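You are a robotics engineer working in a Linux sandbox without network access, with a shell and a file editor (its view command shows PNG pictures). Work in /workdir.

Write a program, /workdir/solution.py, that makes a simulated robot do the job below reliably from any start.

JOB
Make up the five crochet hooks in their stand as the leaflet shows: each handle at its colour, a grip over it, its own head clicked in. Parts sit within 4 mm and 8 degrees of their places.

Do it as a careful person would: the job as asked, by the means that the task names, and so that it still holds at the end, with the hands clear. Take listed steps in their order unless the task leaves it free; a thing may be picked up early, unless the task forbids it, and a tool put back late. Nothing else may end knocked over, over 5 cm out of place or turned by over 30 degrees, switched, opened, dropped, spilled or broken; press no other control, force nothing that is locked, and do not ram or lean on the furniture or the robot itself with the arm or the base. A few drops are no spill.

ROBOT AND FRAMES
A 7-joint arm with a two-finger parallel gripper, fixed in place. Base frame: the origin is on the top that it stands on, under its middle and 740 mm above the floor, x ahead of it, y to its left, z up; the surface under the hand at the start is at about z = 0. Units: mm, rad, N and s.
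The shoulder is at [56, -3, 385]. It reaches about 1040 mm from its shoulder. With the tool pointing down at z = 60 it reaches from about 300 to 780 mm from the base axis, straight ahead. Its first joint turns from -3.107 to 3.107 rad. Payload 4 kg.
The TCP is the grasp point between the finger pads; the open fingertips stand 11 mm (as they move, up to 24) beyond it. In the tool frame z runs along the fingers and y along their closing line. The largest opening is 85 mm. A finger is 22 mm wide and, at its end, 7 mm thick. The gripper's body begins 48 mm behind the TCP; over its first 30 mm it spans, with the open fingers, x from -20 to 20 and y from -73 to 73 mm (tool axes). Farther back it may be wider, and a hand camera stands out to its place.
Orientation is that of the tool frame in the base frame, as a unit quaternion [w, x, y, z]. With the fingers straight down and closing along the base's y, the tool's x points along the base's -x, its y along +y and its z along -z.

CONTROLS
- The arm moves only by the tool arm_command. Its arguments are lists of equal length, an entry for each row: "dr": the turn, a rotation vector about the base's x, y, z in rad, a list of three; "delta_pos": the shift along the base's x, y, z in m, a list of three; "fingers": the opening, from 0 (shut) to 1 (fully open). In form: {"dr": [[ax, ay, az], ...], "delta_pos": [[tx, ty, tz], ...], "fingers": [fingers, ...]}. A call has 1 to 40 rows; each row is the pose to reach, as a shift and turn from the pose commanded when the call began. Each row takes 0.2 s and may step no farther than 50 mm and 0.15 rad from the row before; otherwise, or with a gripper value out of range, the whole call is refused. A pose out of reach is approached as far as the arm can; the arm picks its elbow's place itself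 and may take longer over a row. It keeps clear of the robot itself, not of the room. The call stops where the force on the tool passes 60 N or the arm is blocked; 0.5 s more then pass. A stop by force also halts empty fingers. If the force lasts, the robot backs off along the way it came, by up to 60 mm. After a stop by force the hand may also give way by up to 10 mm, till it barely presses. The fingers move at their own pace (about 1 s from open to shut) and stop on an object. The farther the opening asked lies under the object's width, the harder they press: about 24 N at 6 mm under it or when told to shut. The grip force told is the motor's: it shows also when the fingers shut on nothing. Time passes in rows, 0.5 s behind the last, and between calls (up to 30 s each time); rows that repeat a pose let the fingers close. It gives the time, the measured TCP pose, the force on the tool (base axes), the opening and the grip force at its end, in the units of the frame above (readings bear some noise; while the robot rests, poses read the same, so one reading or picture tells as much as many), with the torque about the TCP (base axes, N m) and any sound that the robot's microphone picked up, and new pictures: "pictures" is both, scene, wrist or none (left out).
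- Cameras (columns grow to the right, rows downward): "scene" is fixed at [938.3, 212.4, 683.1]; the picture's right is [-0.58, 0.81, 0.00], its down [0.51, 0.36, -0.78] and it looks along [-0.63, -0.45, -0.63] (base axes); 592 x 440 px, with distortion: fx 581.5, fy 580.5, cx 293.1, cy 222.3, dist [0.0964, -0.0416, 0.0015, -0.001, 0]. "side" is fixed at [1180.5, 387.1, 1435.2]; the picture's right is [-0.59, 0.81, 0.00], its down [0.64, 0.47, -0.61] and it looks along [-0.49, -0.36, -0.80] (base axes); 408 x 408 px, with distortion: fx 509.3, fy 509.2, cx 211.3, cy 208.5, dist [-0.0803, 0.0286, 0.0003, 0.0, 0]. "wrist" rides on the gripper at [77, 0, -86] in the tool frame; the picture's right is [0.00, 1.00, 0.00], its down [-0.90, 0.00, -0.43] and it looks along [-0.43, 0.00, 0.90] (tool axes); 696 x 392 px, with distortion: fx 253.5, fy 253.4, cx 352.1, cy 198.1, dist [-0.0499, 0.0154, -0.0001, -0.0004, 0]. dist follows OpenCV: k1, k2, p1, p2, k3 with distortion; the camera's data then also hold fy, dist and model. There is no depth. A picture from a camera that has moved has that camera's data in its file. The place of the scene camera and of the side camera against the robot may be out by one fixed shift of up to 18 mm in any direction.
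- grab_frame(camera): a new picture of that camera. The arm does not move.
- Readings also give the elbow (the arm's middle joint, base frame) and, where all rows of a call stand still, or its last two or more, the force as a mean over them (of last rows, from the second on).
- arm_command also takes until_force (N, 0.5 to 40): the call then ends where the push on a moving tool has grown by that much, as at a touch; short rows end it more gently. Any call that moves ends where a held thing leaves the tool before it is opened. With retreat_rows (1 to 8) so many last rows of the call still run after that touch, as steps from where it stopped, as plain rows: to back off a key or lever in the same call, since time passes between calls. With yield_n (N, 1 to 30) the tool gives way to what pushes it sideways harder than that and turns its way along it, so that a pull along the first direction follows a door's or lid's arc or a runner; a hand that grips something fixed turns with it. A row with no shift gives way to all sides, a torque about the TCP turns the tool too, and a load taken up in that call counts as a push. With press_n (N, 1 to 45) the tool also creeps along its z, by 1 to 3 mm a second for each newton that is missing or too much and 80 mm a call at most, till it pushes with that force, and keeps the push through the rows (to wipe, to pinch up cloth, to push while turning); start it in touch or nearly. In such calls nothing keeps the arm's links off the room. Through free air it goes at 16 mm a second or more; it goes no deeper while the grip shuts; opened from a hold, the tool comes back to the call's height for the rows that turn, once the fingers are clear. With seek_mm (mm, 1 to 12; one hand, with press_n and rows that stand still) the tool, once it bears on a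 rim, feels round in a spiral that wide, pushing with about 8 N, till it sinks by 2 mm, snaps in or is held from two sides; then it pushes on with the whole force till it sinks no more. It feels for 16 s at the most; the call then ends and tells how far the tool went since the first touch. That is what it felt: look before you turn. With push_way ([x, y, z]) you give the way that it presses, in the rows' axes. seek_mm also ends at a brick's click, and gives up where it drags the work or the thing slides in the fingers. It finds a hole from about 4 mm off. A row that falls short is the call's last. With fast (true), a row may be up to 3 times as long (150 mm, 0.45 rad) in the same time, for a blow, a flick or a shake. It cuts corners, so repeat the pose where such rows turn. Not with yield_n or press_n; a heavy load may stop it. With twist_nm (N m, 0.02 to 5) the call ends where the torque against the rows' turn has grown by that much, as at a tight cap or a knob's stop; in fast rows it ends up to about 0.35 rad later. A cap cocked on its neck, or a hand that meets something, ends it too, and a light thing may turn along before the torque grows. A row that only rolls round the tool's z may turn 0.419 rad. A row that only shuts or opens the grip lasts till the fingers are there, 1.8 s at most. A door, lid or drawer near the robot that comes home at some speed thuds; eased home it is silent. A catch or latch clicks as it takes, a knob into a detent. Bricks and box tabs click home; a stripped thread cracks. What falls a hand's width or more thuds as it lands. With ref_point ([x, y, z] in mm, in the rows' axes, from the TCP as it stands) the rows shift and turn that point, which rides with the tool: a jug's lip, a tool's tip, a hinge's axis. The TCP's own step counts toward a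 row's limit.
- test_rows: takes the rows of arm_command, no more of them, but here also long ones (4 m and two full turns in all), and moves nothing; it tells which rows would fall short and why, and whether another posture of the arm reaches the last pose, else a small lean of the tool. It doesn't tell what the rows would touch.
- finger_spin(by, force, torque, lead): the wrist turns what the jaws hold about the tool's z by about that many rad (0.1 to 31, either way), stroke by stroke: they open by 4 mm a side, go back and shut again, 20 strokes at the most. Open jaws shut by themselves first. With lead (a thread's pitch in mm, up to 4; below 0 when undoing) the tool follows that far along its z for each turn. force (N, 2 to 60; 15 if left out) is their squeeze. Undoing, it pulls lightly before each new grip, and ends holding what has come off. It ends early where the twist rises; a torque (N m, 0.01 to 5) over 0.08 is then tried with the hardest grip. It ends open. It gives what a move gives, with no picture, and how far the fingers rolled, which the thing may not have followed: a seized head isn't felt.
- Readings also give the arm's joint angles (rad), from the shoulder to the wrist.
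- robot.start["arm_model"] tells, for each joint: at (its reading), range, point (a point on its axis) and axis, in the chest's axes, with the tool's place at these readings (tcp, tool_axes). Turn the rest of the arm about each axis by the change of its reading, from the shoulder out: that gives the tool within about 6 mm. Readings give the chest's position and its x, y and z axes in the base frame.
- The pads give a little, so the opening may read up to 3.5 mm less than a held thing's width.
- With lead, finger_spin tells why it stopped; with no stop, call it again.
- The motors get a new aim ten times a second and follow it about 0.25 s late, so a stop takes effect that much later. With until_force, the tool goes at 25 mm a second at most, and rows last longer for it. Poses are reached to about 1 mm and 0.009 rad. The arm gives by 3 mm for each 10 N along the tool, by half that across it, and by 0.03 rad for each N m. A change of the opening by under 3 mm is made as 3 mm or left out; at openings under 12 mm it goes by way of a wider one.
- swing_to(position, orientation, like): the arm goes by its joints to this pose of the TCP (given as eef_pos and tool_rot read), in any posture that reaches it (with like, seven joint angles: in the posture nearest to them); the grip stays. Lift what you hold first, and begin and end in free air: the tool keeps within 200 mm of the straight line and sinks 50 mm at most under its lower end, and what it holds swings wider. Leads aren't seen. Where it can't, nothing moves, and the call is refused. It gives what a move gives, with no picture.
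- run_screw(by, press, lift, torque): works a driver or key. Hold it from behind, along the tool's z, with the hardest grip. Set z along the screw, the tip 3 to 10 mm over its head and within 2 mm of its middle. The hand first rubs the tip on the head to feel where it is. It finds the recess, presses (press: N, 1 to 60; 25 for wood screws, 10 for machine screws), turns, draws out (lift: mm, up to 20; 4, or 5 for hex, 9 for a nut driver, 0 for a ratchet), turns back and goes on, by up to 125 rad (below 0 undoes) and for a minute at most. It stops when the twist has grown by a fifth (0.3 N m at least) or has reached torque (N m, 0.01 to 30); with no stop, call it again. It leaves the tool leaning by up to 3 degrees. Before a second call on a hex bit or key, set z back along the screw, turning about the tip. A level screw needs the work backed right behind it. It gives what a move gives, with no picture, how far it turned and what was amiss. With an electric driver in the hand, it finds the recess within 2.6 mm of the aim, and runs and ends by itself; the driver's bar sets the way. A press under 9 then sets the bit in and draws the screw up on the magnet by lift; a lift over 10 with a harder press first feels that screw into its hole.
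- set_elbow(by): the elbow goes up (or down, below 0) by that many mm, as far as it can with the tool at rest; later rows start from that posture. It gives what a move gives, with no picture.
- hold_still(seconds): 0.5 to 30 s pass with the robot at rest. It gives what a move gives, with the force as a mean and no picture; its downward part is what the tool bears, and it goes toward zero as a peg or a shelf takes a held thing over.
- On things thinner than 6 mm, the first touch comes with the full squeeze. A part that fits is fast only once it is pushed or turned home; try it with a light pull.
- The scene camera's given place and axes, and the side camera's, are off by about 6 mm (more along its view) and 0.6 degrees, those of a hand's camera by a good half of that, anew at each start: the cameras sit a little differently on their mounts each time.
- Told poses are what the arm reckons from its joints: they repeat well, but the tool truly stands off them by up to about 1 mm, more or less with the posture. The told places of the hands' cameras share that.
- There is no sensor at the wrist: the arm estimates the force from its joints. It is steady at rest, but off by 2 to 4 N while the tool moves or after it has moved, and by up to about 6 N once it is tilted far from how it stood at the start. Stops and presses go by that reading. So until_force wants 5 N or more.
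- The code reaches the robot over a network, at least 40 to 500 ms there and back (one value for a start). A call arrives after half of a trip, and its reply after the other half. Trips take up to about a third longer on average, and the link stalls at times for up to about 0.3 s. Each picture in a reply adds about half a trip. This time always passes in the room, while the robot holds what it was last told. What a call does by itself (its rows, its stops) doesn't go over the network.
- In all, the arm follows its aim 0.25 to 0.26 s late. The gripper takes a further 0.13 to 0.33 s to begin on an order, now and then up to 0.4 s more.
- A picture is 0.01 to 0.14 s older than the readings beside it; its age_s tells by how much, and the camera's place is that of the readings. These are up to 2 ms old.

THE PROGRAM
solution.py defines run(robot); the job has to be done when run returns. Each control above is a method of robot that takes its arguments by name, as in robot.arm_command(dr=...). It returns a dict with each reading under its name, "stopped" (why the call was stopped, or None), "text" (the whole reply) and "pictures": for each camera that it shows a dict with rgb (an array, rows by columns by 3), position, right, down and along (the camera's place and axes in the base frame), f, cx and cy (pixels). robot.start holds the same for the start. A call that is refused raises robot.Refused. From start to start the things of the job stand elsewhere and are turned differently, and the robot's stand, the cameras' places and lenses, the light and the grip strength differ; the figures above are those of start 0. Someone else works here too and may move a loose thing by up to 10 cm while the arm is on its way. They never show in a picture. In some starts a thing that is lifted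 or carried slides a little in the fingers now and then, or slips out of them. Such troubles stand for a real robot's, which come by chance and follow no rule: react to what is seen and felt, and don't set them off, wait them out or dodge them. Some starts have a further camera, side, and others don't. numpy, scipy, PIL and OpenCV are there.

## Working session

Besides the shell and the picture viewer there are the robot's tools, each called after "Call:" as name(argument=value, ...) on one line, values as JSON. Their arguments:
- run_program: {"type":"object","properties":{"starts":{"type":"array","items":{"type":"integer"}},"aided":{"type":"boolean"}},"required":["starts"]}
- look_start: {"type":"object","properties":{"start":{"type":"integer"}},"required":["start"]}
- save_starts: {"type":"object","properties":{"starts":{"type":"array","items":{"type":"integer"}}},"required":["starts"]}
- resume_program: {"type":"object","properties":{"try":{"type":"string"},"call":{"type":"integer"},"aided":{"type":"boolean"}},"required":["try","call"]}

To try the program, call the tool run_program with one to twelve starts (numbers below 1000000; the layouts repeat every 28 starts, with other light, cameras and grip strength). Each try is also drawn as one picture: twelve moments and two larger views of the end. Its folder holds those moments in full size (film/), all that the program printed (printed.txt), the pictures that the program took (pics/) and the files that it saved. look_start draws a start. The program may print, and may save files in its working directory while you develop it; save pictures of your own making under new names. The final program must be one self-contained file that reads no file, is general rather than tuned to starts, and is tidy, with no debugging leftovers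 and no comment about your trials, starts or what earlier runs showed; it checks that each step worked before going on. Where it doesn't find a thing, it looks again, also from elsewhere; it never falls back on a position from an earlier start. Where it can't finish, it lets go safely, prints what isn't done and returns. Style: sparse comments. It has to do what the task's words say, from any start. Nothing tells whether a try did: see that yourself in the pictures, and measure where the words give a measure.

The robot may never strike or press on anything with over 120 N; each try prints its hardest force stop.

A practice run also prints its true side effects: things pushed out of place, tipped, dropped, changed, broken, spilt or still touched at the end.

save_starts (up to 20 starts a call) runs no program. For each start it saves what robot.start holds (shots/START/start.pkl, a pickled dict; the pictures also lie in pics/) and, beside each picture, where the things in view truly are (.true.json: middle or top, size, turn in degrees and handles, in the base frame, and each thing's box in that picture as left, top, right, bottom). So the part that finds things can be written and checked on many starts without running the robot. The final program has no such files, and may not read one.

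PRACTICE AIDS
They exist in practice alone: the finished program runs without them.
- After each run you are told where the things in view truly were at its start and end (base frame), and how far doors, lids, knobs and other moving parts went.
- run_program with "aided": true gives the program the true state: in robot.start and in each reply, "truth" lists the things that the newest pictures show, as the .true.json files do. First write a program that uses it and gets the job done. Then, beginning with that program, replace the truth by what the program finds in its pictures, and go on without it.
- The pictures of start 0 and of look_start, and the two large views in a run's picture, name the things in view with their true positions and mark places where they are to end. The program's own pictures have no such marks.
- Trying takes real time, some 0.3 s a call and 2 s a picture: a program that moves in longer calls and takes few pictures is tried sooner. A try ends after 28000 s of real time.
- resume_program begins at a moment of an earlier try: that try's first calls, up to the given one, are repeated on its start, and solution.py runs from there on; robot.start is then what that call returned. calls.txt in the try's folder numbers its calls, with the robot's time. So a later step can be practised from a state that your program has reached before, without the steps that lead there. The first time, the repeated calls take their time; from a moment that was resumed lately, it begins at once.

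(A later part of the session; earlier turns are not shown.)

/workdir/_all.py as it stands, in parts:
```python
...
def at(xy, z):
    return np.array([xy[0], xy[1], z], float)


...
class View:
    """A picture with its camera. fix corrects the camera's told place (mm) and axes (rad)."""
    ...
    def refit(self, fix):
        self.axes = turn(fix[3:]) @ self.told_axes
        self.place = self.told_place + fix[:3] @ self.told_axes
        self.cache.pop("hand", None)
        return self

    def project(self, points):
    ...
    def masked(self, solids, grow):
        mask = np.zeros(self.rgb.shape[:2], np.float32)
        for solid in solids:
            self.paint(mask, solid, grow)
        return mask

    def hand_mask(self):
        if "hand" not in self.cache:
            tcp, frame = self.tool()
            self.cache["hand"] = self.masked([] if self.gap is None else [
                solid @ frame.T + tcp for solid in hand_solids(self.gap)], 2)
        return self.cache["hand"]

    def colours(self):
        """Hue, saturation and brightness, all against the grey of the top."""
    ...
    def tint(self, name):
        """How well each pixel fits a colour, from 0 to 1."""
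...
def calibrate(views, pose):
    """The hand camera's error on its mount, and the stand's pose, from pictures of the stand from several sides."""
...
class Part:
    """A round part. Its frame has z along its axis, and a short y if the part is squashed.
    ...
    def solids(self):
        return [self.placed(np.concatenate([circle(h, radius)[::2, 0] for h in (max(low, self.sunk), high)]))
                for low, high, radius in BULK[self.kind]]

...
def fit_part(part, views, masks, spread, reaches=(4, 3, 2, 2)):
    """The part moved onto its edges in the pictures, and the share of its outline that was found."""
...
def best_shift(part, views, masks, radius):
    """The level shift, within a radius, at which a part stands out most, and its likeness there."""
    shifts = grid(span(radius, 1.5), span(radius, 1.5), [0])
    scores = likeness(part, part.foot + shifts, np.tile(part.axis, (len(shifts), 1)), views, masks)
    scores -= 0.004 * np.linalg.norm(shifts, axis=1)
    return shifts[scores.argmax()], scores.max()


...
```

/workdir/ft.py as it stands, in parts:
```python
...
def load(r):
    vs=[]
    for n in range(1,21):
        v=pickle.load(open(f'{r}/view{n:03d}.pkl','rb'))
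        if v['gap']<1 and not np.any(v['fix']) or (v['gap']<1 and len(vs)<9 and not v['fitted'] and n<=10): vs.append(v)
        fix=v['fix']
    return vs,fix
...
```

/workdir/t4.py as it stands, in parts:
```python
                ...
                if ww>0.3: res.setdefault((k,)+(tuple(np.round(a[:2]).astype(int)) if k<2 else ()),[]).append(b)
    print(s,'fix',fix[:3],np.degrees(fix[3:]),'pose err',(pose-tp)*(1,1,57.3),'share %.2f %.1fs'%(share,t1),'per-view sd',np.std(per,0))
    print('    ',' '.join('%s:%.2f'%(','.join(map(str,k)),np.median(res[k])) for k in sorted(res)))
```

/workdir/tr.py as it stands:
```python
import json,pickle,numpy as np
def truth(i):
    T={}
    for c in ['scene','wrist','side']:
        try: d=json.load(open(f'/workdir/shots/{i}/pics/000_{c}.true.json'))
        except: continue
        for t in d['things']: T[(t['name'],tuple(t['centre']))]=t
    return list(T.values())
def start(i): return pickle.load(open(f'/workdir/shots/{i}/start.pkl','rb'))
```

```bash
cd /workdir && sed -n 175,470p src/b_see.py
```

```text
    return x[3:], x[:3]


# ---------------------------------------------------------------- the parts
# A profile lists (height over the foot, radius) for the length that has the part's own colour. bore is the radius
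# of the opening in the top, and seams are the heights of other edges that run round the part. grasps are the heights
# at which it can be taken; only the first leaves it ready to be fitted.

SHAPES = dict(
    handle=dict(profile=[(18.3, 8), (46, 8), (46.3, 5.5), (85, 5.5), (85.8, 4.9)], bore=3.75, seams=(2.7, 46),
                grasps=(64, 34, 16, 2, 84)),
    grip=dict(profile=[(0, 9.9), (0.8, 10.7), (38.2, 10.7), (39, 9.9)], bore=6.3, seams=(), grasps=(22, 37)),
    head=dict(profile=[(11.8, 7.8), (27.3, 7.8), (33, 1.5)], bore=0, seams=(27,), grasps=(19.5, 31, 8, 52)),
)
# Each part as plain cylinders (from, to, radius), with the head's pin and wire.
BULK = dict(handle=[(0, 46, 8), (46, 86, 5.5)], grip=[(0, 39, 10.8)], head=[(0, 12, 3), (12, 31, 8), (31, 68, 1.5)])


class Part:
    """A round part. Its frame has z along its axis, and a short y if the part is squashed.

    Under the height `sunk` it is hidden in what it stands in. `grasp` numbers the place by which it is taken.
    """

    def __init__(self, kind, colour, foot, frame=np.eye(3), sunk=-1.0, grasp=0):
        self.kind, self.colour, self.foot, self.frame, self.sunk = kind, colour, np.array(foot, float), frame, sunk
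        self.profile, self.bore = np.array(SHAPES[kind]["profile"], float), SHAPES[kind]["bore"]
        self.axis, self.top, self.radius = frame[:, 2], self.profile[-1, 0], self.profile[:, 1].max()
        self.shown = max(sunk, self.profile[0, 0]), self.profile[self.profile[:, 1] > 4][-1, 0]
        self.centre = np.mean(self.shown)
        self.middle, self.stands = self.point(self.centre), self.axis[2] > 0.9
        self.grasp, self.grasp_height = grasp, SHAPES[kind]["grasps"][grasp]
        self.width = 2 * max(radius for low, high, radius in BULK[kind] if low - 9 < self.grasp_height < high + 9)

    def __str__(self):
        return "a grip" if self.kind == "grip" else f"the {self.colour} {self.kind}"

    def point(self, height):
        return self.foot + self.axis * height

    def moved(self, shift, frame=np.eye(3)):
        return Part(self.kind, self.colour, frame @ self.foot + shift, frame @ self.frame, self.sunk, self.grasp)

    def taken_by(self, grasp):
        return Part(self.kind, self.colour, self.foot, self.frame, self.sunk, grasp)

    def solids(self):
        return [self.placed(np.concatenate([circle(h, radius)[::2, 0] for h in (max(low, self.sunk), high)]))
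                for low, high, radius in BULK[self.kind]]

    def balls(self):
        return np.array([(*self.point(h), radius) for low, high, radius in BULK[self.kind]
                         for h in np.linspace(low, high, int((high - low) / 10) + 2)])

    def posts(self):
        if self.axis[2] > 0.98:
            return [(*self.point(high)[:2], radius, self.point(high)[2]) for _, high, radius in BULK[self.kind]]
        return [(x, y, radius, z + radius) for x, y, z, radius in self.balls()]

    def nudged(self, x):
        """The part shifted by x[:3] and turned by x[3:] about its middle, all in its own axes."""
        spin = turn(self.frame @ (x[3], x[4], 0))
        return self.moved(self.middle + self.frame @ x[:3] - spin @ self.middle, spin)

    def pointing(self, axis):
        """The part turned about its middle to lie along an axis."""
        return Part(self.kind, self.colour, self.middle - self.centre * axis, upright(axis))

    def placed(self, points):
        return points @ self.frame.T + self.foot

    def covers(self, points, eye):
        """Whether the lines of sight through points pass through the part; all in its own axes."""
        line = points[:, None] + unit(points - eye)[:, None] * (span(9.5, 0.1) * abs(span(9.5, 0.1)))[:, None]
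        radius = np.interp(line[..., 2], *self.profile.T, left=0, right=0) * (line[..., 2] > self.sunk)
        return (np.hypot(line[..., 0], line[..., 1]) < radius).any(1)

    def outline(self, view):
        """The marks of its silhouette in a picture, in its own axes."""
        eye = np.linalg.solve(self.frame, view.place - self.foot)
        toward, found = np.arctan2(eye[1], eye[0]), []
        for (h0, r0), (h1, r1) in zip(self.profile, self.profile[1:]):
            if h1 - h0 > 2:
                slope, heights = (r1 - r0) / (h1 - h0), np.arange(h0 + 1, h1, 2.0)[:, None]
                touch = (r0 + slope * (eye[2] - h0)) / max(np.hypot(*eye[:2]), 1e-6)
                for side in (-1, 1) if abs(touch) < 1 else ():
                    out = about(2, toward + side * np.arccos(touch))[:, 0]
                    found.append(marks(out * (r0 + slope * (heights - h0)) + heights * UP, UP + slope * out, out))
        found = np.concatenate(found + [circle(h, r) for h, r in self.profile])
        found = found[found[:, 0, 2] > self.sunk + 0.5]
        return found[~self.covers(found[:, 2], eye)]

    def sights(self, view, hidden, draw):
        sights = [(view, self.outline(view), view.tint(self.colour), hidden, draw)]
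        if self.bore and unit(view.place - self.point(self.top)) @ self.axis > 0.5:
            sights.append((view, circle(self.top, self.bore), view.tint("deep"), hidden, draw))
        return sights


def circle(height, radius):
    out = about(2, np.linspace(0, 2 * np.pi, int(3 * radius) + 6, endpoint=False))[..., 0]
    return marks(out * radius + height * UP, np.cross(UP, out), out)


def fit_part(part, views, masks, spread, reaches=(4, 3, 2, 2)):
    """The part moved onto its edges in the pictures, and the share of its outline that was found."""
    def drawer(view):
        return lambda x, points: view.project(part.nudged(x).placed(points))

    def sights(x):
        return [s for view, mask in zip(views, masks) for s in part.nudged(x).sights(view, mask, drawer(view))]

    x, share = settle(sights, np.zeros(5), spread, reaches)
    return part.nudged(x), share


def directions(rise, yaw):
    return (about(2, yaw) @ about(1, -rise))[..., 0]


def along_wire(head, views, masks):
    """A fallen head, turned to where the pictures show its wire as a thin line."""
    rise, yaw = grid(np.arange(-12, 32) * 0.05, np.arange(0, 2 * np.pi, 0.025)).T
    axes = directions(rise, yaw)
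    score = -0.3 * np.minimum(abs(rise), 1.9 - rise) - ramp(head.centre * axes[:, 2] - head.middle[2], 3, 9)
    wire = head.middle + axes[:, None] * np.arange(16, 45, 2.0)[:, None]
    for view, mask in zip(views, masks):
        aside = 2.5 * unit(np.cross(axes, head.middle - view.place))[:, None]
        left, line, right = (sample(view.rgb, view.project(wire + k * aside)).mean(-1) for k in (-1, 0, 1))
        ridge = (abs(2 * line - left - right) - abs(left - right)) / (line + 20)
        score = score + np.mean(ramp(ridge, 0.03, 0.3) * (1 - sample(mask, view.project(wire), 1.0)), 1)
    return head.pointing(axes[score.argmax()])


def fit_fallen(part, views, masks):
    """Like fit_part, for a part that may lie in any way. It is taken to rest flat or upright where that fits."""
    def fit(guess, spread):
        found, share = fit_part(guess, views, masks, spread, (8, 6, 4, 3, 2, 2))
        return found, share * max(best_shift(found, views, masks, 0)[1], 0)

    if part.kind == "head":
        for turning in (0.3, 0.01):
            part = along_wire(fit(part, (3, 3, 3, turning, turning))[0], views, masks)
        part, score = fit(part, (3, 3, 3, 0.001, 0.001))
    else:
        axes = directions(*grid(np.arange(0, 1.6, 0.26), np.arange(0, 2 * np.pi, 0.26)).T)
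        guesses = [part] + candidates(part, part.middle + grid(*[span(20, 4)] * 3), axes, views, masks, 1)
        fits = [fit(guess.pointing(way * guess.axis), (3, 3, 3, 0.2, 0.2)) for guess in guesses for way in (1, -1)]
        part, score = max(fits, key=lambda f: f[1])
        part = part.pointing(-part.axis) if part.kind == "grip" and part.axis[2] < 0 else part
    drop = min(np.array([0, RACK_TOP, STAND[2]]) + part.radius - part.middle[2], key=abs)
    if abs(part.axis[2]) > 0.9:
        rested, rested_score = fit(part.pointing(UP * np.sign(part.axis[2])), (3, 3, 3, 0.001, 0.001))
    elif abs(drop) < 5:
        flat = part.pointing(unit(at(part.axis, 0))).moved(drop * UP)
        rested, rested_score = fit(flat, (0.05, 3, 3, 0.001 if part.kind == "head" else 0.1, 0.0002))
    else:
        return part, score
    log("fallen %.2f rested %.2f" % (score, rested_score), part.middle, part.axis)  # DEV
    return (rested, rested_score) if rested_score > 0.8 * score else (part, score)


def slide_scores(held, view, slides):
    """How well a held part's ends and seams meet the edges in the picture along its middle, for each slide."""
    part = held.moved(*view.tool())
    sight = part.middle - view.place
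    across, turns = part.frame[:, 1], span(0.45, 0.002)
    aside = np.array([-3.5, -2.5, 2.5, 3.5] if part.kind == "head" else [-1.5, -0.5, 0.5, 1.5])
    line = view.place + turn(turns[:, None] * across) @ sight
    pixels = view.project(line[:, None] + aside[:, None] * across)
    light, tint = (sample(image, pixels).mean(1) for image in (view.light, view.tint(part.colour)))
    change = np.linalg.norm(np.gradient(light, axis=0), axis=1)
    contrast = np.linalg.norm(np.roll(light, -3, 0) ** 0.5 - np.roll(light, 3, 0) ** 0.5, axis=1)
    edge = (change / (maximum_filter1d(change, 11) + 1e-6)) ** 2 * ramp(contrast, 0.015, 0.08)
    tint = uniform_filter1d(tint, 7)
    onset = np.roll(tint, -7) - np.roll(tint, 7)

    def sighted(heights, side):
        radii = np.sqrt(np.maximum(np.interp(heights, *part.profile.T) ** 2 - aside[-2:].mean() ** 2, 0))
        points = part.point((slides[:, None] + heights)[..., None]) + side * radii[:, None] * part.frame[:, 0]
        rays = points - view.place
        return np.arctan2(np.cross(sight, rays) @ across, rays @ sight)

    heights = np.minimum(part.profile[:, 0], part.shown[1] + 4)
    corners = np.c_[sighted(heights, 1), sighted(heights, -1)]
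    score = (np.interp(corners.min(1), turns, (0.5 + edge) * ramp(onset, 0.05, 0.5))
             + np.interp(corners.max(1), turns, (0.5 + edge) * ramp(-onset, 0.05, 0.5)))
    seams = sighted(np.array(SHAPES[part.kind]["seams"]), -np.sign(sight @ part.frame[:, 0]))
    return score + 0.7 * np.interp(seams, turns, edge).sum(1)


def slide(held, views):
    """How far a held part has slid up along its axis."""
    slides = span(18, 0.25)
    score = np.mean([slide_scores(held, view, slides) for view in views], 0)
    best, steady = np.argmax(score - 0.02 * abs(slides)), score[abs(slides) <= 1].max()
    log("slide", slides[best], "%.2f against %.2f" % (score[best], steady))  # DEV
    return slides[best] if score[best] > max(steady + 0.45 + 0.03 * abs(slides[best]), 1.7) else 0.0


def likeness(part, feet, axes, views, masks):
    """For many places of a part, how much it stands out there in the pictures, from about 0 to 1."""
    heights = np.linspace(part.shown[0] + 2, part.shown[1] - 2, 5)
    radii = np.interp(heights, *part.profile.T)[:, None]
    middles = feet[:, None] + axes[:, None] * heights[:, None]
    total, weights = 0, 0.02
    for view, mask in zip(views, masks):
        sight = middles[:, 2:3] - view.place
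        distance = np.linalg.norm(sight, axis=2, keepdims=True)
        side = unit(np.cross(axes[:, None], sight))
        ahead, margin = unit(np.cross(sight, side)), 1.5 + 2.2 * distance / view.focal[0]
        facing_eye = abs(np.sum(axes[:, None] * sight, 2, keepdims=True)) / distance
        end = ahead * (facing_eye * radii.max() + margin + 2 * np.sqrt(1.0001 - facing_eye ** 2))
        wide = side * (np.maximum(radii, facing_eye ** 8 * radii.max()) + margin)
        groups = (np.concatenate([middles + 0.55 * side * radii, middles - 0.55 * side * radii], 1),
                  np.concatenate([middles[:, ::2] + wide[:, ::2], middles[:, ::2] - wide[:, ::2]]
                                 + [middles[:, :1] - end, middles[:, -1:] + end] * 2, 1))
        means, seen = [], 1
        for points in groups:
            pixels = view.project(points)
            shown = 1 - sample(mask, pixels, 1.0)
            means.append(np.sum(sample(view.tint(part.colour), pixels) * shown, 1) / (shown.sum(1) + 1e-3))
            seen = seen * shown.mean(1)
        weight = seen * ramp(distance[:, 0, 0], 900, 0) ** 2
        total, weights = total + weight * (means[0] - means[1]), weights + weight
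    return total / weights


def best_shift(part, views, masks, radius):
    """The level shift, within a radius, at which a part stands out most, and its likeness there."""
    shifts = grid(span(radius, 1.5), span(radius, 1.5), [0])
    scores = likeness(part, part.foot + shifts, np.tile(part.axis, (len(shifts), 1)), views, masks)
    scores -= 0.004 * np.linalg.norm(shifts, axis=1)
    return shifts[scores.argmax()], scores.max()


def upright(axis, across=None):
    """A frame with z along axis, and y level or as near to `across` as can be."""
    across = np.cross(UP, axis + (1e-6, 0, 0)) if across is None else across
    x = unit(np.cross(across, axis))
    return np.stack([x, np.cross(axis, x), axis], 1)


def candidates(part, middles, axes, views, masks, count):
    """The likeliest few poses of a part, with its middle at one of the points and along one of the axes."""
    fits, shown = 0, 0.1
    for view, mask in zip(views, masks):
        pixels = view.project(middles)
        free = 1 - sample(mask, pixels, 1.0)
        fits, shown = fits + free * sample(view.tint(part.colour), pixels), shown + free
    middles = middles[fits > 0.35 * shown]
    middles, axes = np.repeat(middles, len(axes), 0), np.tile(axes, (len(middles), 1))
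    feet = middles - part.centre * axes
    scores, found = likeness(part, feet, axes, views, masks), []
    while len(found) < count and len(scores) and scores.max() > 0.25:
        k = scores.argmax()
        found.append(Part(part.kind, part.colour, feet[k], upright(axes[k])))
        scores[np.linalg.norm(middles - middles[k], axis=1) < 17] = 0
    return found


# ---------------------------------------------------------------- the leaflet

LEAN, LEAFLET = np.radians(30), (420.0, 300.0)
# The drawn stands of its six panels: (across, up the sheet) of the left and the right end.
DRAWINGS = np.array([[(-197, 204), (-77, 187)], [(-59, 180), (62, 162)], [(75, 180), (195, 162)],
                     [(-193, 47), (-78, 28)], [(-60, 66), (62, 46)], [(75, 65), (197, 65)]], float)


def leaflet_wedge(pose):
    """The leaflet with its prop."""
    u, s = grid(span(LEAFLET[0] / 2, 30), np.arange(0, LEAFLET[1] + 1, 30)).T
    return carry(pose, np.r_[np.c_[u, s * np.sin(LEAN), s * np.cos(LEAN)], np.c_[u, s * 0.65, 0 * s]])


def leaflet_score(poses, views):
    def on_sheet(drawings, shares, rises):
        u, s = np.concatenate([drawings[:, 0] + k * (drawings[:, 1] - drawings[:, 0]) + (0, rise)
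                               for k in shares for rise in rises]).T
        return carry(poses, np.c_[u, s * np.sin(LEAN), s * np.cos(LEAN)])

    ink = on_sheet(DRAWINGS, (0.07, 0.5, 0.93), (-5, 5))
    paper = np.concatenate([on_sheet(DRAWINGS, (0.2, 0.8), (-23,)), on_sheet(DRAWINGS[[0, 5]], (0.2, 0.8), (26,)),
                            on_sheet(DRAWINGS, (-0.06, 1.06), (0,))], 1)
    total = 0
    for view in views:
        means, seen = [], 1
        for points in (ink, paper):
            pixels = view.project(points)
            shown = 1 - sample(view.hand_mask(), pixels, 1.0)
            means.append(np.sum(sample(view.tint("ink"), pixels) * shown, 1) / (shown.sum(1) + 1))
            seen = np.minimum(seen, shown.mean(1))
        total = total + seen * (means[0] - 1.3 * means[1])
    return total
```

```bash
cd /workdir && cat > rp.py <<'E'
"""views of a run from its pics"""
import json,glob,pickle,numpy as np,cv2,mk,types,os
from PIL import Image
A=mk.load()
def pic(run,n,cam='wrist'):
    d=json.load(open(f'runs/{run}/pics/{n:03d}_{cam}.json')); d['rgb']=np.asarray(Image.open(f'runs/{run}/pics/{n:03d}_{cam}.png').convert('RGB')); return d
def nums(run): return sorted(int(os.path.basename(f)[:3]) for f in glob.glob(f'runs/{run}/pics/*_wrist.png'))
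def crops(views,point,half=30,s=5,cols=6,name='v/m.png',tint=None):
    ims=[]
    for v in views:
        c=np.round(v.project(np.array(point,float))).astype(int)
        if not(0<=c[0]<v.rgb.shape[1] and 0<=c[1]<v.rgb.shape[0]): continue
        for im in [v.rgb]+([np.dstack([v.tint(tint)*255]*3)] if tint else []):
            im=cv2.copyMakeBorder(im.astype(np.uint8),half,half,half,half,cv2.BORDER_CONSTANT)[c[1]:c[1]+2*half,c[0]:c[0]+2*half]
            ims.append(cv2.resize(im,None,fx=s,fy=s,interpolation=cv2.INTER_CUBIC))
    while len(ims)%cols: ims.append(0*ims[0])
    Image.fromarray(np.vstack([np.hstack(ims[i:i+cols]) for i in range(0,len(ims),cols)])).save(name)
E
cat > t25.py <<'E'
from rp import *
A.log=lambda *a:None
run='041_start118'; N=nums(run); print(N[:30])
V=[A.View(pic(run,n),gap=0) for n in N[1:14]]
stand=np.array([737,250,np.radians(-127)])
fix,stand=A.calibrate(V[:8],stand); print(fix,stand)
for v in V: v.refit(fix)
g=A.Part('grip','black',(824,500,0))
for n,v in zip(N[1:],V):
    print(n,v.place.round(),v.project(g.middle).round(),'%.0f'%np.linalg.norm(v.place-g.middle),'%.2f'%A.best_shift(g,[v],[v.hand_mask()],1.5)[1],'%.2f'%A.fit_part(g,[v],[v.hand_mask()],(4,4,.01,.01,.01),(3,2,2))[1])
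print(A.best_shift(g,V,[v.hand_mask() for v in V],1.5),A.fit_part(g,V,[v.hand_mask() for v in V],(4,4,.01,.01,.01),(3,2,2))[1])
crops(V,g.middle,s=3,tint='black',cols=6)
E
python3 t25.py
```

```text
[0, 6, 8, 14, 16, 19, 22, 25, 28, 30, 37, 40, 44, 45, 54, 55, 65, 69, 70, 78, 80, 87, 88, 97, 101, 102, 110, 111, 120, 124]
[-0.0181703   2.86276432  0.65156015  0.0033684  -0.00432173  0.00286802] [738.05678272 248.0966619   -2.20917462]
6 [764. 178. 397.] [165. 172.] 500 0.35 0.43
8 [695. 322. 397.] [189.  75.] 437 0.21 0.53
14 [487. 200. 397.] [630. 153.] 589 0.09 0.30
16 [623. 257. 397.] [571.  98.] 492 0.12 0.49
19 [685. 143. 397.] [671. -98.] 538 0.00 0.00
22 [640. 278. 277.] [644. 101.] 387 0.13 0.43
25 [743. 293. 277.] [ 243. -379.] 340 0.00 0.00
28 [758. 189. 277.] [105. 203.] 409 0.31 0.40
30 [758. 190. 227.] [ 61. 226.] 379 0.23 0.36
37 [552. 442. 217.] [549. 274.] 342 0.27 0.41
40 [671. 354. 218.] [34. 18.] 290 0.04 0.33
44 [637. 387. 296.] [ 296. -329.] 352 0.00 0.00
45 [637. 387. 216.] [ 249. -677.] 294 0.00 0.00
(array([ 1.5, -1.5,  0. ]), np.float64(0.18817308020790408)) 0.38098587414580537
```

View /workdir/v/m.png

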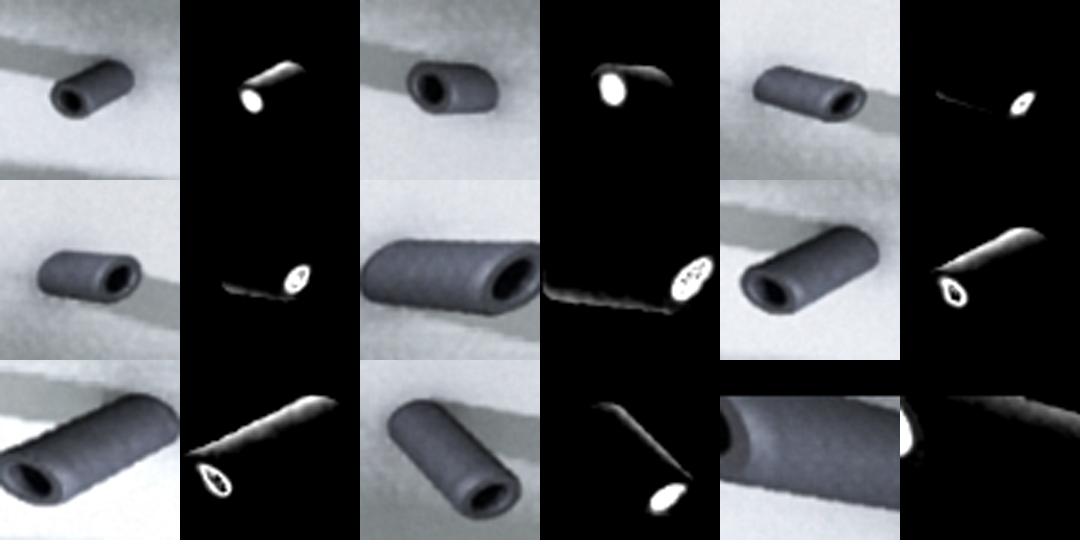

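```bash
cd /workdir && cat sun.py | head -50; echo ------; cat gu.py | head -40; ls runs | tr '\n' ' '; grep -n '"black"\|"deep"' src/*.py; df -h . | tail -1; free -g
```

```text
"""how sunlit are things, from the start pictures"""
import pickle,glob,json,sys,numpy as np,cv2,mk
from PIL import Image
A=mk.load(); rows=[]
lo,hi=int(sys.argv[1]),int(sys.argv[2])
for d in sorted(glob.glob('shots/*'),key=lambda s:int(s[6:])):
    n=int(d[6:])
    if not lo<=n<=hi: continue
    st=pickle.load(open(d+'/start.pkl','rb')); T=json.load(open(d+'/pics/000_scene.true.json'))
    T=T if isinstance(T,list) else T.get('things')
    V=A.View(st['pictures']['scene']); c=np.array([t['centre'] for t in T if t['name']=='hook stand'][0],float)
    g=A.grid(A.span(330,3),A.span(330,3),[0])+A.at(c,0)
    im=A.sample(V.rgb,V.project(g)).reshape(221,221,3)
    grey=im[(im.min(2)>60)&(im.min(2)>0.8*im.max(2))].mean(1)
    lit=[]
    for t in T:
        if 'leaflet' in t['name']: continue
        ring=A.circle(0,45)[:,0]+A.at(t['centre'],0); v=A.sample(V.rgb,V.project(ring)); v=v[v.min(1)>0.8*v.max(1)].mean(1)
        if len(v) and np.mean(v>1.4*np.percentile(grey,40))>0.3: lit.append(t['name'].replace(' hook ','-').replace('rubber ',''))
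    if lit:
        print(n,len(lit),'stand' if 'hook stand' in lit else '','grips %d'%lit.count('grip'),[l for l in lit if 'yellow' in l])
        t=cv2.resize(V.rgb,None,fx=0.45,fy=0.45,interpolation=cv2.INTER_AREA); t=cv2.resize(t,(266,198)); t=np.uint8(t); cv2.putText(t,str(n),(3,14),0,0.5,(255,0,0),2); rows.append(t)
while len(rows)%5: rows.append(0*rows[0])
Image.fromarray(np.vstack([np.hstack(rows[i:i+5]) for i in range(0,len(rows),5)])).save('v/m.png')
------
"""load a give-up state"""
import pickle,numpy as np,mk,types,glob
A=mk.load(); A.log=lambda *a:None
def job(f):
    d=pickle.load(open(f,'rb'))
    j=A.Job(types.SimpleNamespace(start=d['start']))
    j.loose=[A.Part(*p) for p in d['loose']]; j.fitted=set(d['fitted']); j.racks=d['racks']; j.stand=d['stand']; j.leaflet=d['leaflet']
    return j
if __name__=='__main__':
  for f in sorted(glob.glob('/workdir/runs/016*/giveup*.pkl')):
    j=job(f); kind=f.split('_')[-1][:-5]
    for p in j.loose:
        if p.kind==kind and not p.stands:
            room=j.room(p.middle); az=np.arctan2(p.axis[1],p.axis[0])
            print(f[14:],p,p.middle.round(),p.axis.round(2),'r %.0f'%np.hypot(*p.middle[:2]),'axis-radial %.0f'%np.degrees(A.wrap(az-j.arm.model.bearing(p.middle))))
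            for h in (0,np.pi):
                t=np.radians(A.span(66,12)); fr=A.tool_frame(az+h+0*t,t); pl=j.grasp_point(p,fr)
                print('  strain',j.arm.strain(pl,fr,(0,60,120)).round(1))
                print('  free  ',room.clearance(A.hand_balls(A.KINDS[kind]['width']+7),pl,fr).round(0))
                print('  onward',np.array([min(j.placings(j.in_hand(p,a,b),k)[1].min() for k in j.open_hooks(kind)) for a,b in zip(pl,fr)]).round(1))
020_start2 020_start5 021_start0 021_start4 022_start42 022_start43 022_start44 022_start45 022_start46 022_start47 022_start48 022_start49 022_start50 022_start51 022_start52 022_start53 023_start54 023_start55 023_start56 023_start57 023_start58 023_start59 023_start60 023_start61 023_start62 023_start63 023_start64 023_start65 024_start55 025_start2 025_start27 026_start15 026_start27 027_start15 027_start27 028_start66 028_start67 028_start68 028_start69 028_start70 028_start71 028_start72 028_start73 028_start74 028_start75 028_start76 028_start77 029_start78 029_start79 029_start80 029_start81 029_start82 029_start83 029_start84 029_start85 029_start86 029_start87 029_start88 029_start89 036_start1016 036_start1041 036_start1071 036_start1091 036_start83 036_start88 037_start1016 037_start90 037_start91 037_start92 037_start93 038_start1016 039_start100 039_start101 039_start102 039_start103 039_start104 039_start105 039_start106 039_start95 039_start96 039_start97 039_start98 039_start99 040_start106 040_start97 041_start107 041_start108 041_start109 041_start110 041_start111 041_start112 041_start113 041_start114 041_start115 041_start116 041_start117 041_start118 src/a_base.py:271:            if name == "black":
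src/a_base.py:273:            elif name == "deep":
src/b_see.py:270:            sights.append((view, circle(self.top, self.bore), view.tint("deep"), hidden, draw))
src/d_job.py:38:        return Part(kind, colour or ("black" if kind == "grip" else COLOURS[k]), foot, sunk=STAND[2] - foot[2] + 1)
src/d_job.py:233:        needs = [(kind, colour, 1) for kind in ("handle", "head") for colour in COLOURS] + [("grip", "black", 5)]
src/d_job.py:393:            hooks = [k for k in self.open_hooks(kind) if part.kind == kind and part.colour in ("black", COLOURS[k])]
/dev/vda        252G   15G   67G  18% /
               total        used        free      shared  buff/cache   available
Mem:               3           0           2           0           0           3
Swap:              0           0           0
```

```bash
cd /workdir && cat > ds2.py <<'E'
"""first views of every run, calibrated"""
from rp import *
import tr,sys,re
A.log=lambda *a:None
def first(run):
    N=nums(run)[1:]
    # the looks before the first opening of the fingers
    calls=[l.split() for l in open(f'runs/{run}/calls.txt')]
    t=[int(c[0]) for c in calls if c[-1]=='test_rows']
    return [n for n in N if n<t[0]][:9] if t else []
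def load(run,D):
    N,fix,stand=D[run]
    return [A.View(pic(run,n),fix,0) for n in N]
def layout(run): return int(run.split('start')[1])%28
if __name__=='__main__':
    D={}; seen=set()
    runs=[r for r in sorted(os.listdir('runs')) if os.path.exists(f'runs/{r}/pics/000_wrist.png')]
    for q,run in enumerate(runs):
        s=run.split('start')[1]
        if s in seen or int(run[:3])<22 or int(run[:3]) in(25,26,27): continue
        seen.add(s)
        if q%2!=int(sys.argv[1]): continue
        N=first(run)
        if len(N)<5: print('skip',run,N); continue
        st=[t for t in tr.truth(layout(run)) if t['name']=='hook stand'][0]
        V=[A.View(pic(run,n),gap=0) for n in N]
        fix,stand=A.calibrate(V,np.r_[st['centre'][:2],np.radians(st['yaw'])])
        for v in V: v.refit(fix)
        D[run]=(N,fix,stand); print(run,len(N),(stand[:2]-st['centre'][:2]).round(1),flush=True)
    pickle.dump(D,open(f'ds2_{sys.argv[1]}.pkl','wb'))
E
(OMP_NUM_THREADS=1 python3 ds2.py 0 > /tmp/a.txt 2>&1 & OMP_NUM_THREADS=1 python3 ds2.py 1 > /tmp/b.txt 2>&1; wait; cat /tmp/a.txt /tmp/b.txt | awk '{printf "%s; ", $0}' | cut -c1-3500)
```

```text
022_start42 7 [0.5 0.3]; 022_start44 6 [ 0.2 -0.1]; 022_start46 6 [-0.6 -0.2]; 022_start48 6 [-0.1  0.5]; 022_start50 6 [-0.4 -0.2]; 022_start52 6 [ 1.7 -0.2]; 023_start54 6 [0.7 0.2]; 023_start56 7 [0.2 0.2]; 023_start58 6 [-0.3 -0.6]; 023_start60 6 [0.3 1.7]; 023_start62 6 [-0.9  0.1]; 023_start64 6 [1.1 1.2]; 028_start67 6 [ 1.4 -0.7]; 028_start69 6 [ 1.3 -1.1]; 028_start71 6 [-0.4 -0.6]; 028_start73 6 [-0.6  0.3]; 028_start75 6 [0.  0.1]; 028_start77 7 [-0.4 -0.4]; 029_start79 6 [0.5 0.2]; 029_start81 6 [0.4 0.1]; 029_start83 6 [-0.1 -0.1]; 029_start85 6 [-0.   0.3]; 029_start87 7 [-0.7 -1.3]; 029_start89 7 [-0.7  0.8]; 036_start1041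 7 [-0.3  0.9]; 036_start1091 7 [-0.6 -0.3]; 037_start90 6 [ 1.6 -1. ]; 037_start92 6 [ 0.2 -0.8]; 039_start101 9 [-0.2 -0.1]; 039_start103 6 [0.6 0.7]; 039_start105 6 [-1.1 -0.8]; 039_start95 6 [1.  0.1]; 039_start97 6 [0.5 0. ]; 039_start99 7 [-0.4 -1.6]; 041_start108 7 [0.  0.2]; 041_start110 6 [ 0.6 -0.8]; 041_start112 7 [-0.1  0.2]; 041_start114 6 [-0.  -0.6]; 041_start116 6 [-1.4  1.4]; 041_start118 8 [ 1.1 -1.9]; 022_start43 6 [-0.7  0. ]; 022_start45 6 [-0.1 -0.9]; 022_start47 7 [0.3 0.4]; 022_start49 6 [-0.3  1.1]; 022_start51 6 [1.2 0.4]; 022_start53 6 [0.3 0.3]; 023_start55 6 [-0.  -0.2]; 023_start57 6 [ 0.2 -0. ]; 023_start59 7 [-1.1  0.1]; 023_start61 7 [0.8 0.5]; 023_start63 7 [-0.9 -0.2]; 023_start65 6 [ 0.6 -0.1]; 028_start66 6 [-0.2  0. ]; 028_start68 7 [ 0.  -0.1]; 028_start70 7 [-0.1 -1.2]; 028_start72 6 [-0.1 -0.6]; 028_start74 6 [ 0.8 -0.6]; 028_start76 7 [-0.7  0.1]; 029_start78 6 [-0.5 -0.4]; 029_start80 6 [1.4 0. ]; 029_start82 7 [0.6 0.8]; 029_start84 6 [0.1 1.3]; 029_start86 6 [ 0.3 -0. ]; 029_start88 9 [0.3 0.9]; 036_start1016 6 [0.7 0.4]; 036_start1071 7 [ 0.1 -0.2]; 037_start91 6 [0.2 0.1]; 037_start93 6 [ 0.8 -0.2]; 039_start100 6 [ 0.7 -0.5]; 039_start102 6 [1.1 0.2]; 039_start104 6 [0.8 0.8]; 039_start106 6 [-0.1 -0. ]; 039_start96 7 [-0.7 -0.6]; 039_start98 6 [ 1.4 -0. ]; 041_start107 6 [0.4 0.4]; 041_start109 6 [-0.  -1.5]; 041_start111 7 [ 0.2 -1.2]; 041_start113 6 [0.9 0.9]; 041_start115 7 [-0.3 -1.1]; 041_start117 6 [0.8 0.5]; 
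```

```bash
cd /workdir && cat > t26.py <<'E'
from ds2 import *
D={**pickle.load(open('ds2_0.pkl','rb')),**pickle.load(open('ds2_1.pkl','rb'))}
rows=[]
for run in sorted(D):
    V=load(run,D); M=[v.hand_mask() for v in V]
    for t in tr.truth(layout(run)):
        if t['name']!='rubber grip': continue
        g=A.Part('grip','black',A.at(t['centre'],0))
        f,share=A.fit_part(g,V,M,(4,4,.01,.01,.01),(3,2,2)); lk=A.best_shift(f,V,M,0)[1]
        st=[]
        for v in V:
            m=v.masked(g.solids(),0); 
            if m.sum()<30 or (m*v.hand_mask()).any(): continue
            ring=cv2.dilate(m,np.ones((13,13)))-cv2.dilate(m,np.ones((5,5))); m=cv2.erode(m,np.ones((3,3)))
            h,s,b=v.colours()
            st.append((np.median(b[m>0]),np.percentile(b[m>0],85),np.percentile(b[ring>0],75),np.percentile(b[ring>0],10),np.median(s[m>0])))
        rows.append((share*lk,run,t['centre'],share,lk,np.median(st,0) if st else np.zeros(5),np.max(st,0) if st else np.zeros(5)))
rows.sort(key=lambda r:r[0]); pickle.dump(rows,open('t26.pkl','wb'))
for r in rows[:25]: print('%.2f'%r[0],r[1],r[2],'%.2f %.2f'%r[3:5],r[5].round(2),r[6].round(2))
print(np.percentile([r[0] for r in rows],[5,10,25,50,75]).round(2)); print(np.percentile([r[5] for r in rows],[5,25,50,75,95],axis=0).round(2))
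E
python3 t26.py
```

```text
0.06 041_start118 [823.0, 500.0, 20.0] 0.40 0.16 [0.65 0.88 1.51 1.03 0.09] [0.69 0.92 1.68 1.08 0.1 ]
0.35 023_start59 [166.0, -454.0, 20.0] 0.57 0.62 [0.23 1.16 1.18 0.86 0.06] [1.1  1.28 1.27 0.9  0.09]
0.35 041_start115 [166.0, -454.0, 20.0] 0.59 0.60 [0.24 1.17 1.18 0.92 0.05] [1.14 1.26 1.26 0.97 0.08]
0.40 029_start87 [166.0, -454.0, 20.0] 0.64 0.62 [0.22 1.23 1.21 0.89 0.06] [1.21 1.26 1.23 0.94 0.07]
0.58 039_start102 [472.0, 210.0, 20.0] 0.80 0.72 [0.21 0.35 0.96 0.79 0.03] [0.37 0.46 1.08 0.88 0.04]
0.60 023_start63 [492.0, -150.0, 20.0] 0.91 0.66 [0.18 0.38 1.08 0.61 0.05] [0.35 0.45 1.15 0.99 0.07]
0.64 022_start46 [472.0, 210.0, 20.0] 0.90 0.71 [0.21 0.39 1.08 0.95 0.02] [0.35 0.46 1.11 0.97 0.04]
0.65 036_start1071 [492.0, -150.0, 20.0] 0.93 0.70 [0.19 0.36 1.01 0.61 0.04] [0.28 0.42 1.08 0.89 0.07]
0.67 037_start91 [492.0, -150.0, 20.0] 0.94 0.72 [0.19 0.36 1.05 0.89 0.03] [0.32 0.41 1.12 0.93 0.04]
0.69 028_start74 [472.0, 210.0, 20.0] 0.94 0.73 [0.19 0.36 0.97 0.82 0.04] [0.31 0.41 1.03 0.86 0.06]
0.70 029_start82 [259.0, -617.0, 20.0] 0.85 0.82 [0.26 0.39 1.04 0.95 0.04] [0.31 0.4  1.07 0.97 0.04]
0.71 039_start102 [348.0, 77.0, 20.0] 0.88 0.80 [0.19 0.32 0.85 0.21 0.03] [0.21 0.34 0.92 0.66 0.04]
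0.71 022_start45 [375.0, -741.0, 20.0] 0.82 0.87 [0.23 0.4  1.11 0.94 0.05] [0.24 0.41 1.14 0.98 0.07]
0.71 029_start78 [451.0, -572.0, 20.0] 0.90 0.79 [0.24 0.36 1.07 0.92 0.06] [0.28 0.44 1.2  1.03 0.06]
0.72 028_start66 [149.0, 779.0, 20.0] 0.82 0.88 [0.2  0.4  1.09 0.92 0.03] [0.4  0.73 1.21 0.97 0.22]
0.72 022_start43 [99.0, -267.0, 20.0] 0.85 0.85 [0.19 0.34 0.97 0.64 0.04] [0.32 0.47 1.08 0.95 0.05]
0.73 029_start78 [362.0, -445.0, 20.0] 0.87 0.83 [0.23 0.38 1.08 0.97 0.04] [0.26 0.41 1.13 1.02 0.06]
0.74 039_start102 [306.0, 82.0, 20.0] 0.86 0.86 [0.18 0.31 0.94 0.59 0.03] [0.19 0.35 1.   0.72 0.05]
0.74 028_start74 [348.0, 77.0, 20.0] 0.91 0.82 [0.19 0.32 0.9  0.2  0.04] [0.2  0.33 0.93 0.66 0.05]
0.75 022_start46 [348.0, 77.0, 20.0] 0.93 0.80 [0.19 0.31 0.93 0.25 0.03] [0.2  0.35 1.01 0.7  0.04]
0.75 041_start115 [605.0, -273.0, 20.0] 0.87 0.87 [0.2  0.38 1.08 0.91 0.03] [0.22 0.41 1.11 0.93 0.03]
0.76 022_start50 [362.0, -445.0, 20.0] 0.85 0.89 [0.21 0.34 1.01 0.85 0.02] [0.23 0.35 1.05 0.9  0.02]
0.76 037_start90 [650.0, 77.0, 20.0] 0.85 0.90 [0.16 0.28 0.89 0.56 0.06] [0.32 0.45 1.02 0.85 0.07]
0.77 039_start96 [313.0, -172.0, 20.0] 0.91 0.84 [0.18 0.36 1.08 0.91 0.02] [0.34 0.42 1.11 0.99 0.03]
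0.77 036_start1091 [597.0, -185.0, 20.0] 0.92 0.83 [0.23 0.4  1.7  0.92 0.06] [0.24 0.44 2.04 0.97 0.07]
[0.75 0.78 0.82 0.85 0.88]
[[0.15 0.25 0.81 0.5  0.02]
 [0.17 0.29 0.94 0.65 0.03]
 [0.18 0.32 0.99 0.81 0.04]
 [0.2  0.34 1.05 0.89 0.05]
 [0.22 0.38 1.11 0.96 0.07]]
```

Call:
save_starts(starts=[118,1120,1121,1122,1123,1124,1125,1126,1127,1128,1129,1130,1131,1132,1133,1134,1135,1136,1137,1138])

```text
shots/118: start.pkl, pics/000_scene.true.json, pics/000_wrist.true.json, pics/000_side.true.json
shots/1120: start.pkl, pics/000_scene.true.json, pics/000_wrist.true.json, pics/000_side.true.json
shots/1121: start.pkl, pics/000_scene.true.json, pics/000_wrist.true.json, pics/000_side.true.json
shots/1122: start.pkl, pics/000_scene.true.json, pics/000_wrist.true.json, pics/000_side.true.json
start 1123: the simulator could not run this start; take another
shots/1124: start.pkl, pics/000_scene.true.json, pics/000_wrist.true.json, pics/000_side.true.json
shots/1125: start.pkl, pics/000_scene.true.json, pics/000_wrist.true.json, pics/000_side.true.json
shots/1126: start.pkl, pics/000_scene.true.json, pics/000_wrist.true.json, pics/000_side.true.json
shots/1127: start.pkl, pics/000_scene.true.json, pics/000_wrist.true.json, pics/000_side.true.json
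shots/1128: start.pkl, pics/000_scene.true.json, pics/000_wrist.true.json, pics/000_side.true.json
shots/1129: start.pkl, pics/000_scene.true.json, pics/000_wrist.true.json, pics/000_side.true.json
shots/1130: start.pkl, pics/000_scene.true.json, pics/000_wrist.true.json, pics/000_side.true.json
shots/1131: start.pkl, pics/000_scene.true.json, pics/000_wrist.true.json, pics/000_side.true.json
shots/1132: start.pkl, pics/000_scene.true.json, pics/000_wrist.true.json, pics/000_side.true.json
shots/1133: start.pkl, pics/000_scene.true.json, pics/000_wrist.true.json, pics/000_side.true.json
shots/1134: start.pkl, pics/000_scene.true.json, pics/000_wrist.true.json, pics/000_side.true.json
shots/1135: start.pkl, pics/000_scene.true.json, pics/000_wrist.true.json, pics/000_side.true.json
shots/1136: start.pkl, pics/000_scene.true.json, pics/000_wrist.true.json, pics/000_side.true.json
shots/1137: start.pkl, pics/000_scene.true.json, pics/000_wrist.true.json, pics/000_side.true.json
shots/1138: start.pkl, pics/000_scene.true.json, pics/000_wrist.true.json, pics/000_side.true.json
```

```bash
cd /workdir && python3 -c "
import json;d=json.load(open('shots/118/pics/000_scene.true.json'));print(d.keys());print(d['things'][2])"
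```

```text
dict_keys(['time_s', 'things'])
{'name': 'rubber grip', 'centre': [824.0, 500.0, 20.0], 'size': [21.0, 20.0, 39.0], 'yaw': 155.0, 'tilt': 0, 'foot_top_z': [0.0, 39.0], 'box': [140, 364, 162, 398]}
```

```bash
cd /workdir && cat > sun2.py <<'E'
"""sunlit grips, from the start pictures"""
import pickle,glob,json,sys,os,numpy as np,cv2,mk
from PIL import Image
A=mk.load(); out=[]
C=pickle.load(open('sun2.pkl','rb')) if os.path.exists('sun2.pkl') else {}
for d in sorted(glob.glob('shots/*'),key=lambda s:int(s[6:])):
    n=int(d[6:])
    if n not in C:
        if not os.path.exists(d+'/start.pkl'): continue
        st=pickle.load(open(d+'/start.pkl','rb')); C[n]=[]
        for cam,p in st['pictures'].items():
            V=A.View(p); h,s,b=V.colours()
            for t in json.load(open(d+f'/pics/000_{cam}.true.json'))['things']:
                if t['name']!='rubber grip': continue
                l,u,r,w=t['box']; cx,cy=(l+r)//2,(u+w)//2; k=max(r-l,w-u)
                if cx<k or cy<k or cx+k>b.shape[1] or cy+k>b.shape[0]: continue
                win=b[cy-k:cy+k,cx-k:cx+k]; g=win[s[cy-k:cy+k,cx-k:cx+k]<0.2]
                box=b[u:w,l:r]; q=np.percentile(box,[15,30])
                crop=cv2.resize(V.rgb[cy-k:cy+k,cx-k:cx+k],(120,120),interpolation=cv2.INTER_CUBIC).clip(0,255).astype(np.uint8)
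                if len(g): C[n].append((q[1],q[0],np.percentile(g,85),cam,t['centre'],crop))
    out+=[(*c,n) for c in C[n]]
pickle.dump(C,open('sun2.pkl','wb'))
lo=int(sys.argv[1]); out=[o for o in out if o[2]>1.25 and o[1]<0.9 and (o[-1]>=lo or o[-1]==118)]
out.sort(key=lambda o:-o[0]); ims=[]
for o in out[:40]:
    im=o[5].copy(); cv2.putText(im,'%d %s'%(o[-1],o[3][:2]),(2,12),0,0.45,(255,0,0),1); cv2.putText(im,'%.2f %.1f'%(o[0],o[2]),(2,116),0,0.45,(255,0,0),1); ims.append(im)
while len(ims)%10: ims.append(0*ims[0])
Image.fromarray(np.vstack([np.hstack(ims[i:i+10]) for i in range(0,len(ims),10)])).save('v/m.png')
E
python3 sun2.py 0
```

```text
Traceback (most recent call last):
  File "/workdir/sun2.py", line 15, in <module>
    l,u,r,w=t['box']; cx,cy=(l+r)//2,(u+w)//2; k=max(r-l,w-u)
            ~^^^^^^^
KeyError: 'box'
```

View /workdir/v/m.png

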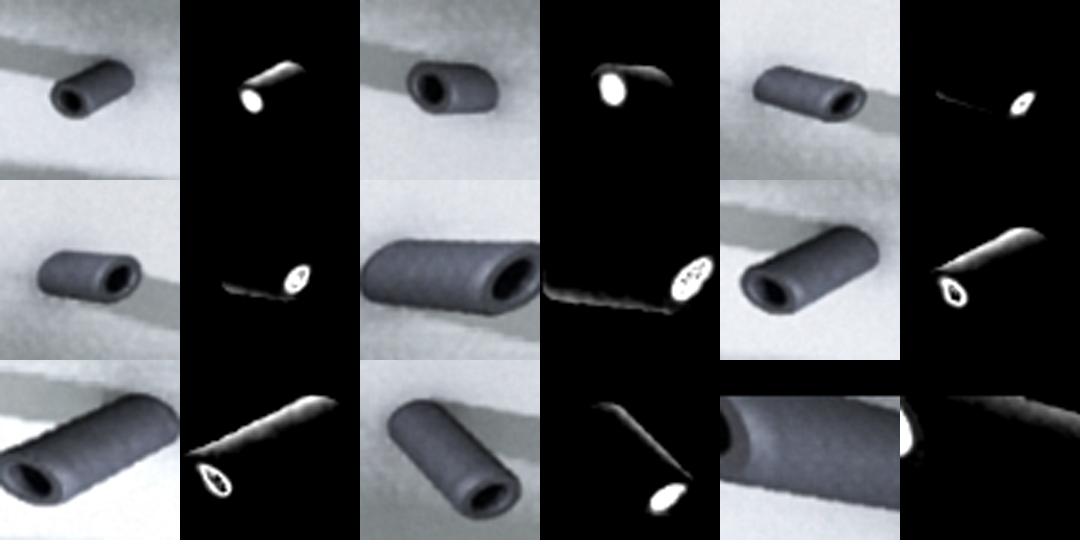

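```bash
cd /workdir && sed -i "s/if t\['name'\]!='rubber grip': continue/if t['name']!='rubber grip' or 'box' not in t: continue/" sun2.py && python3 sun2.py 0
```

```text
(no output)
```

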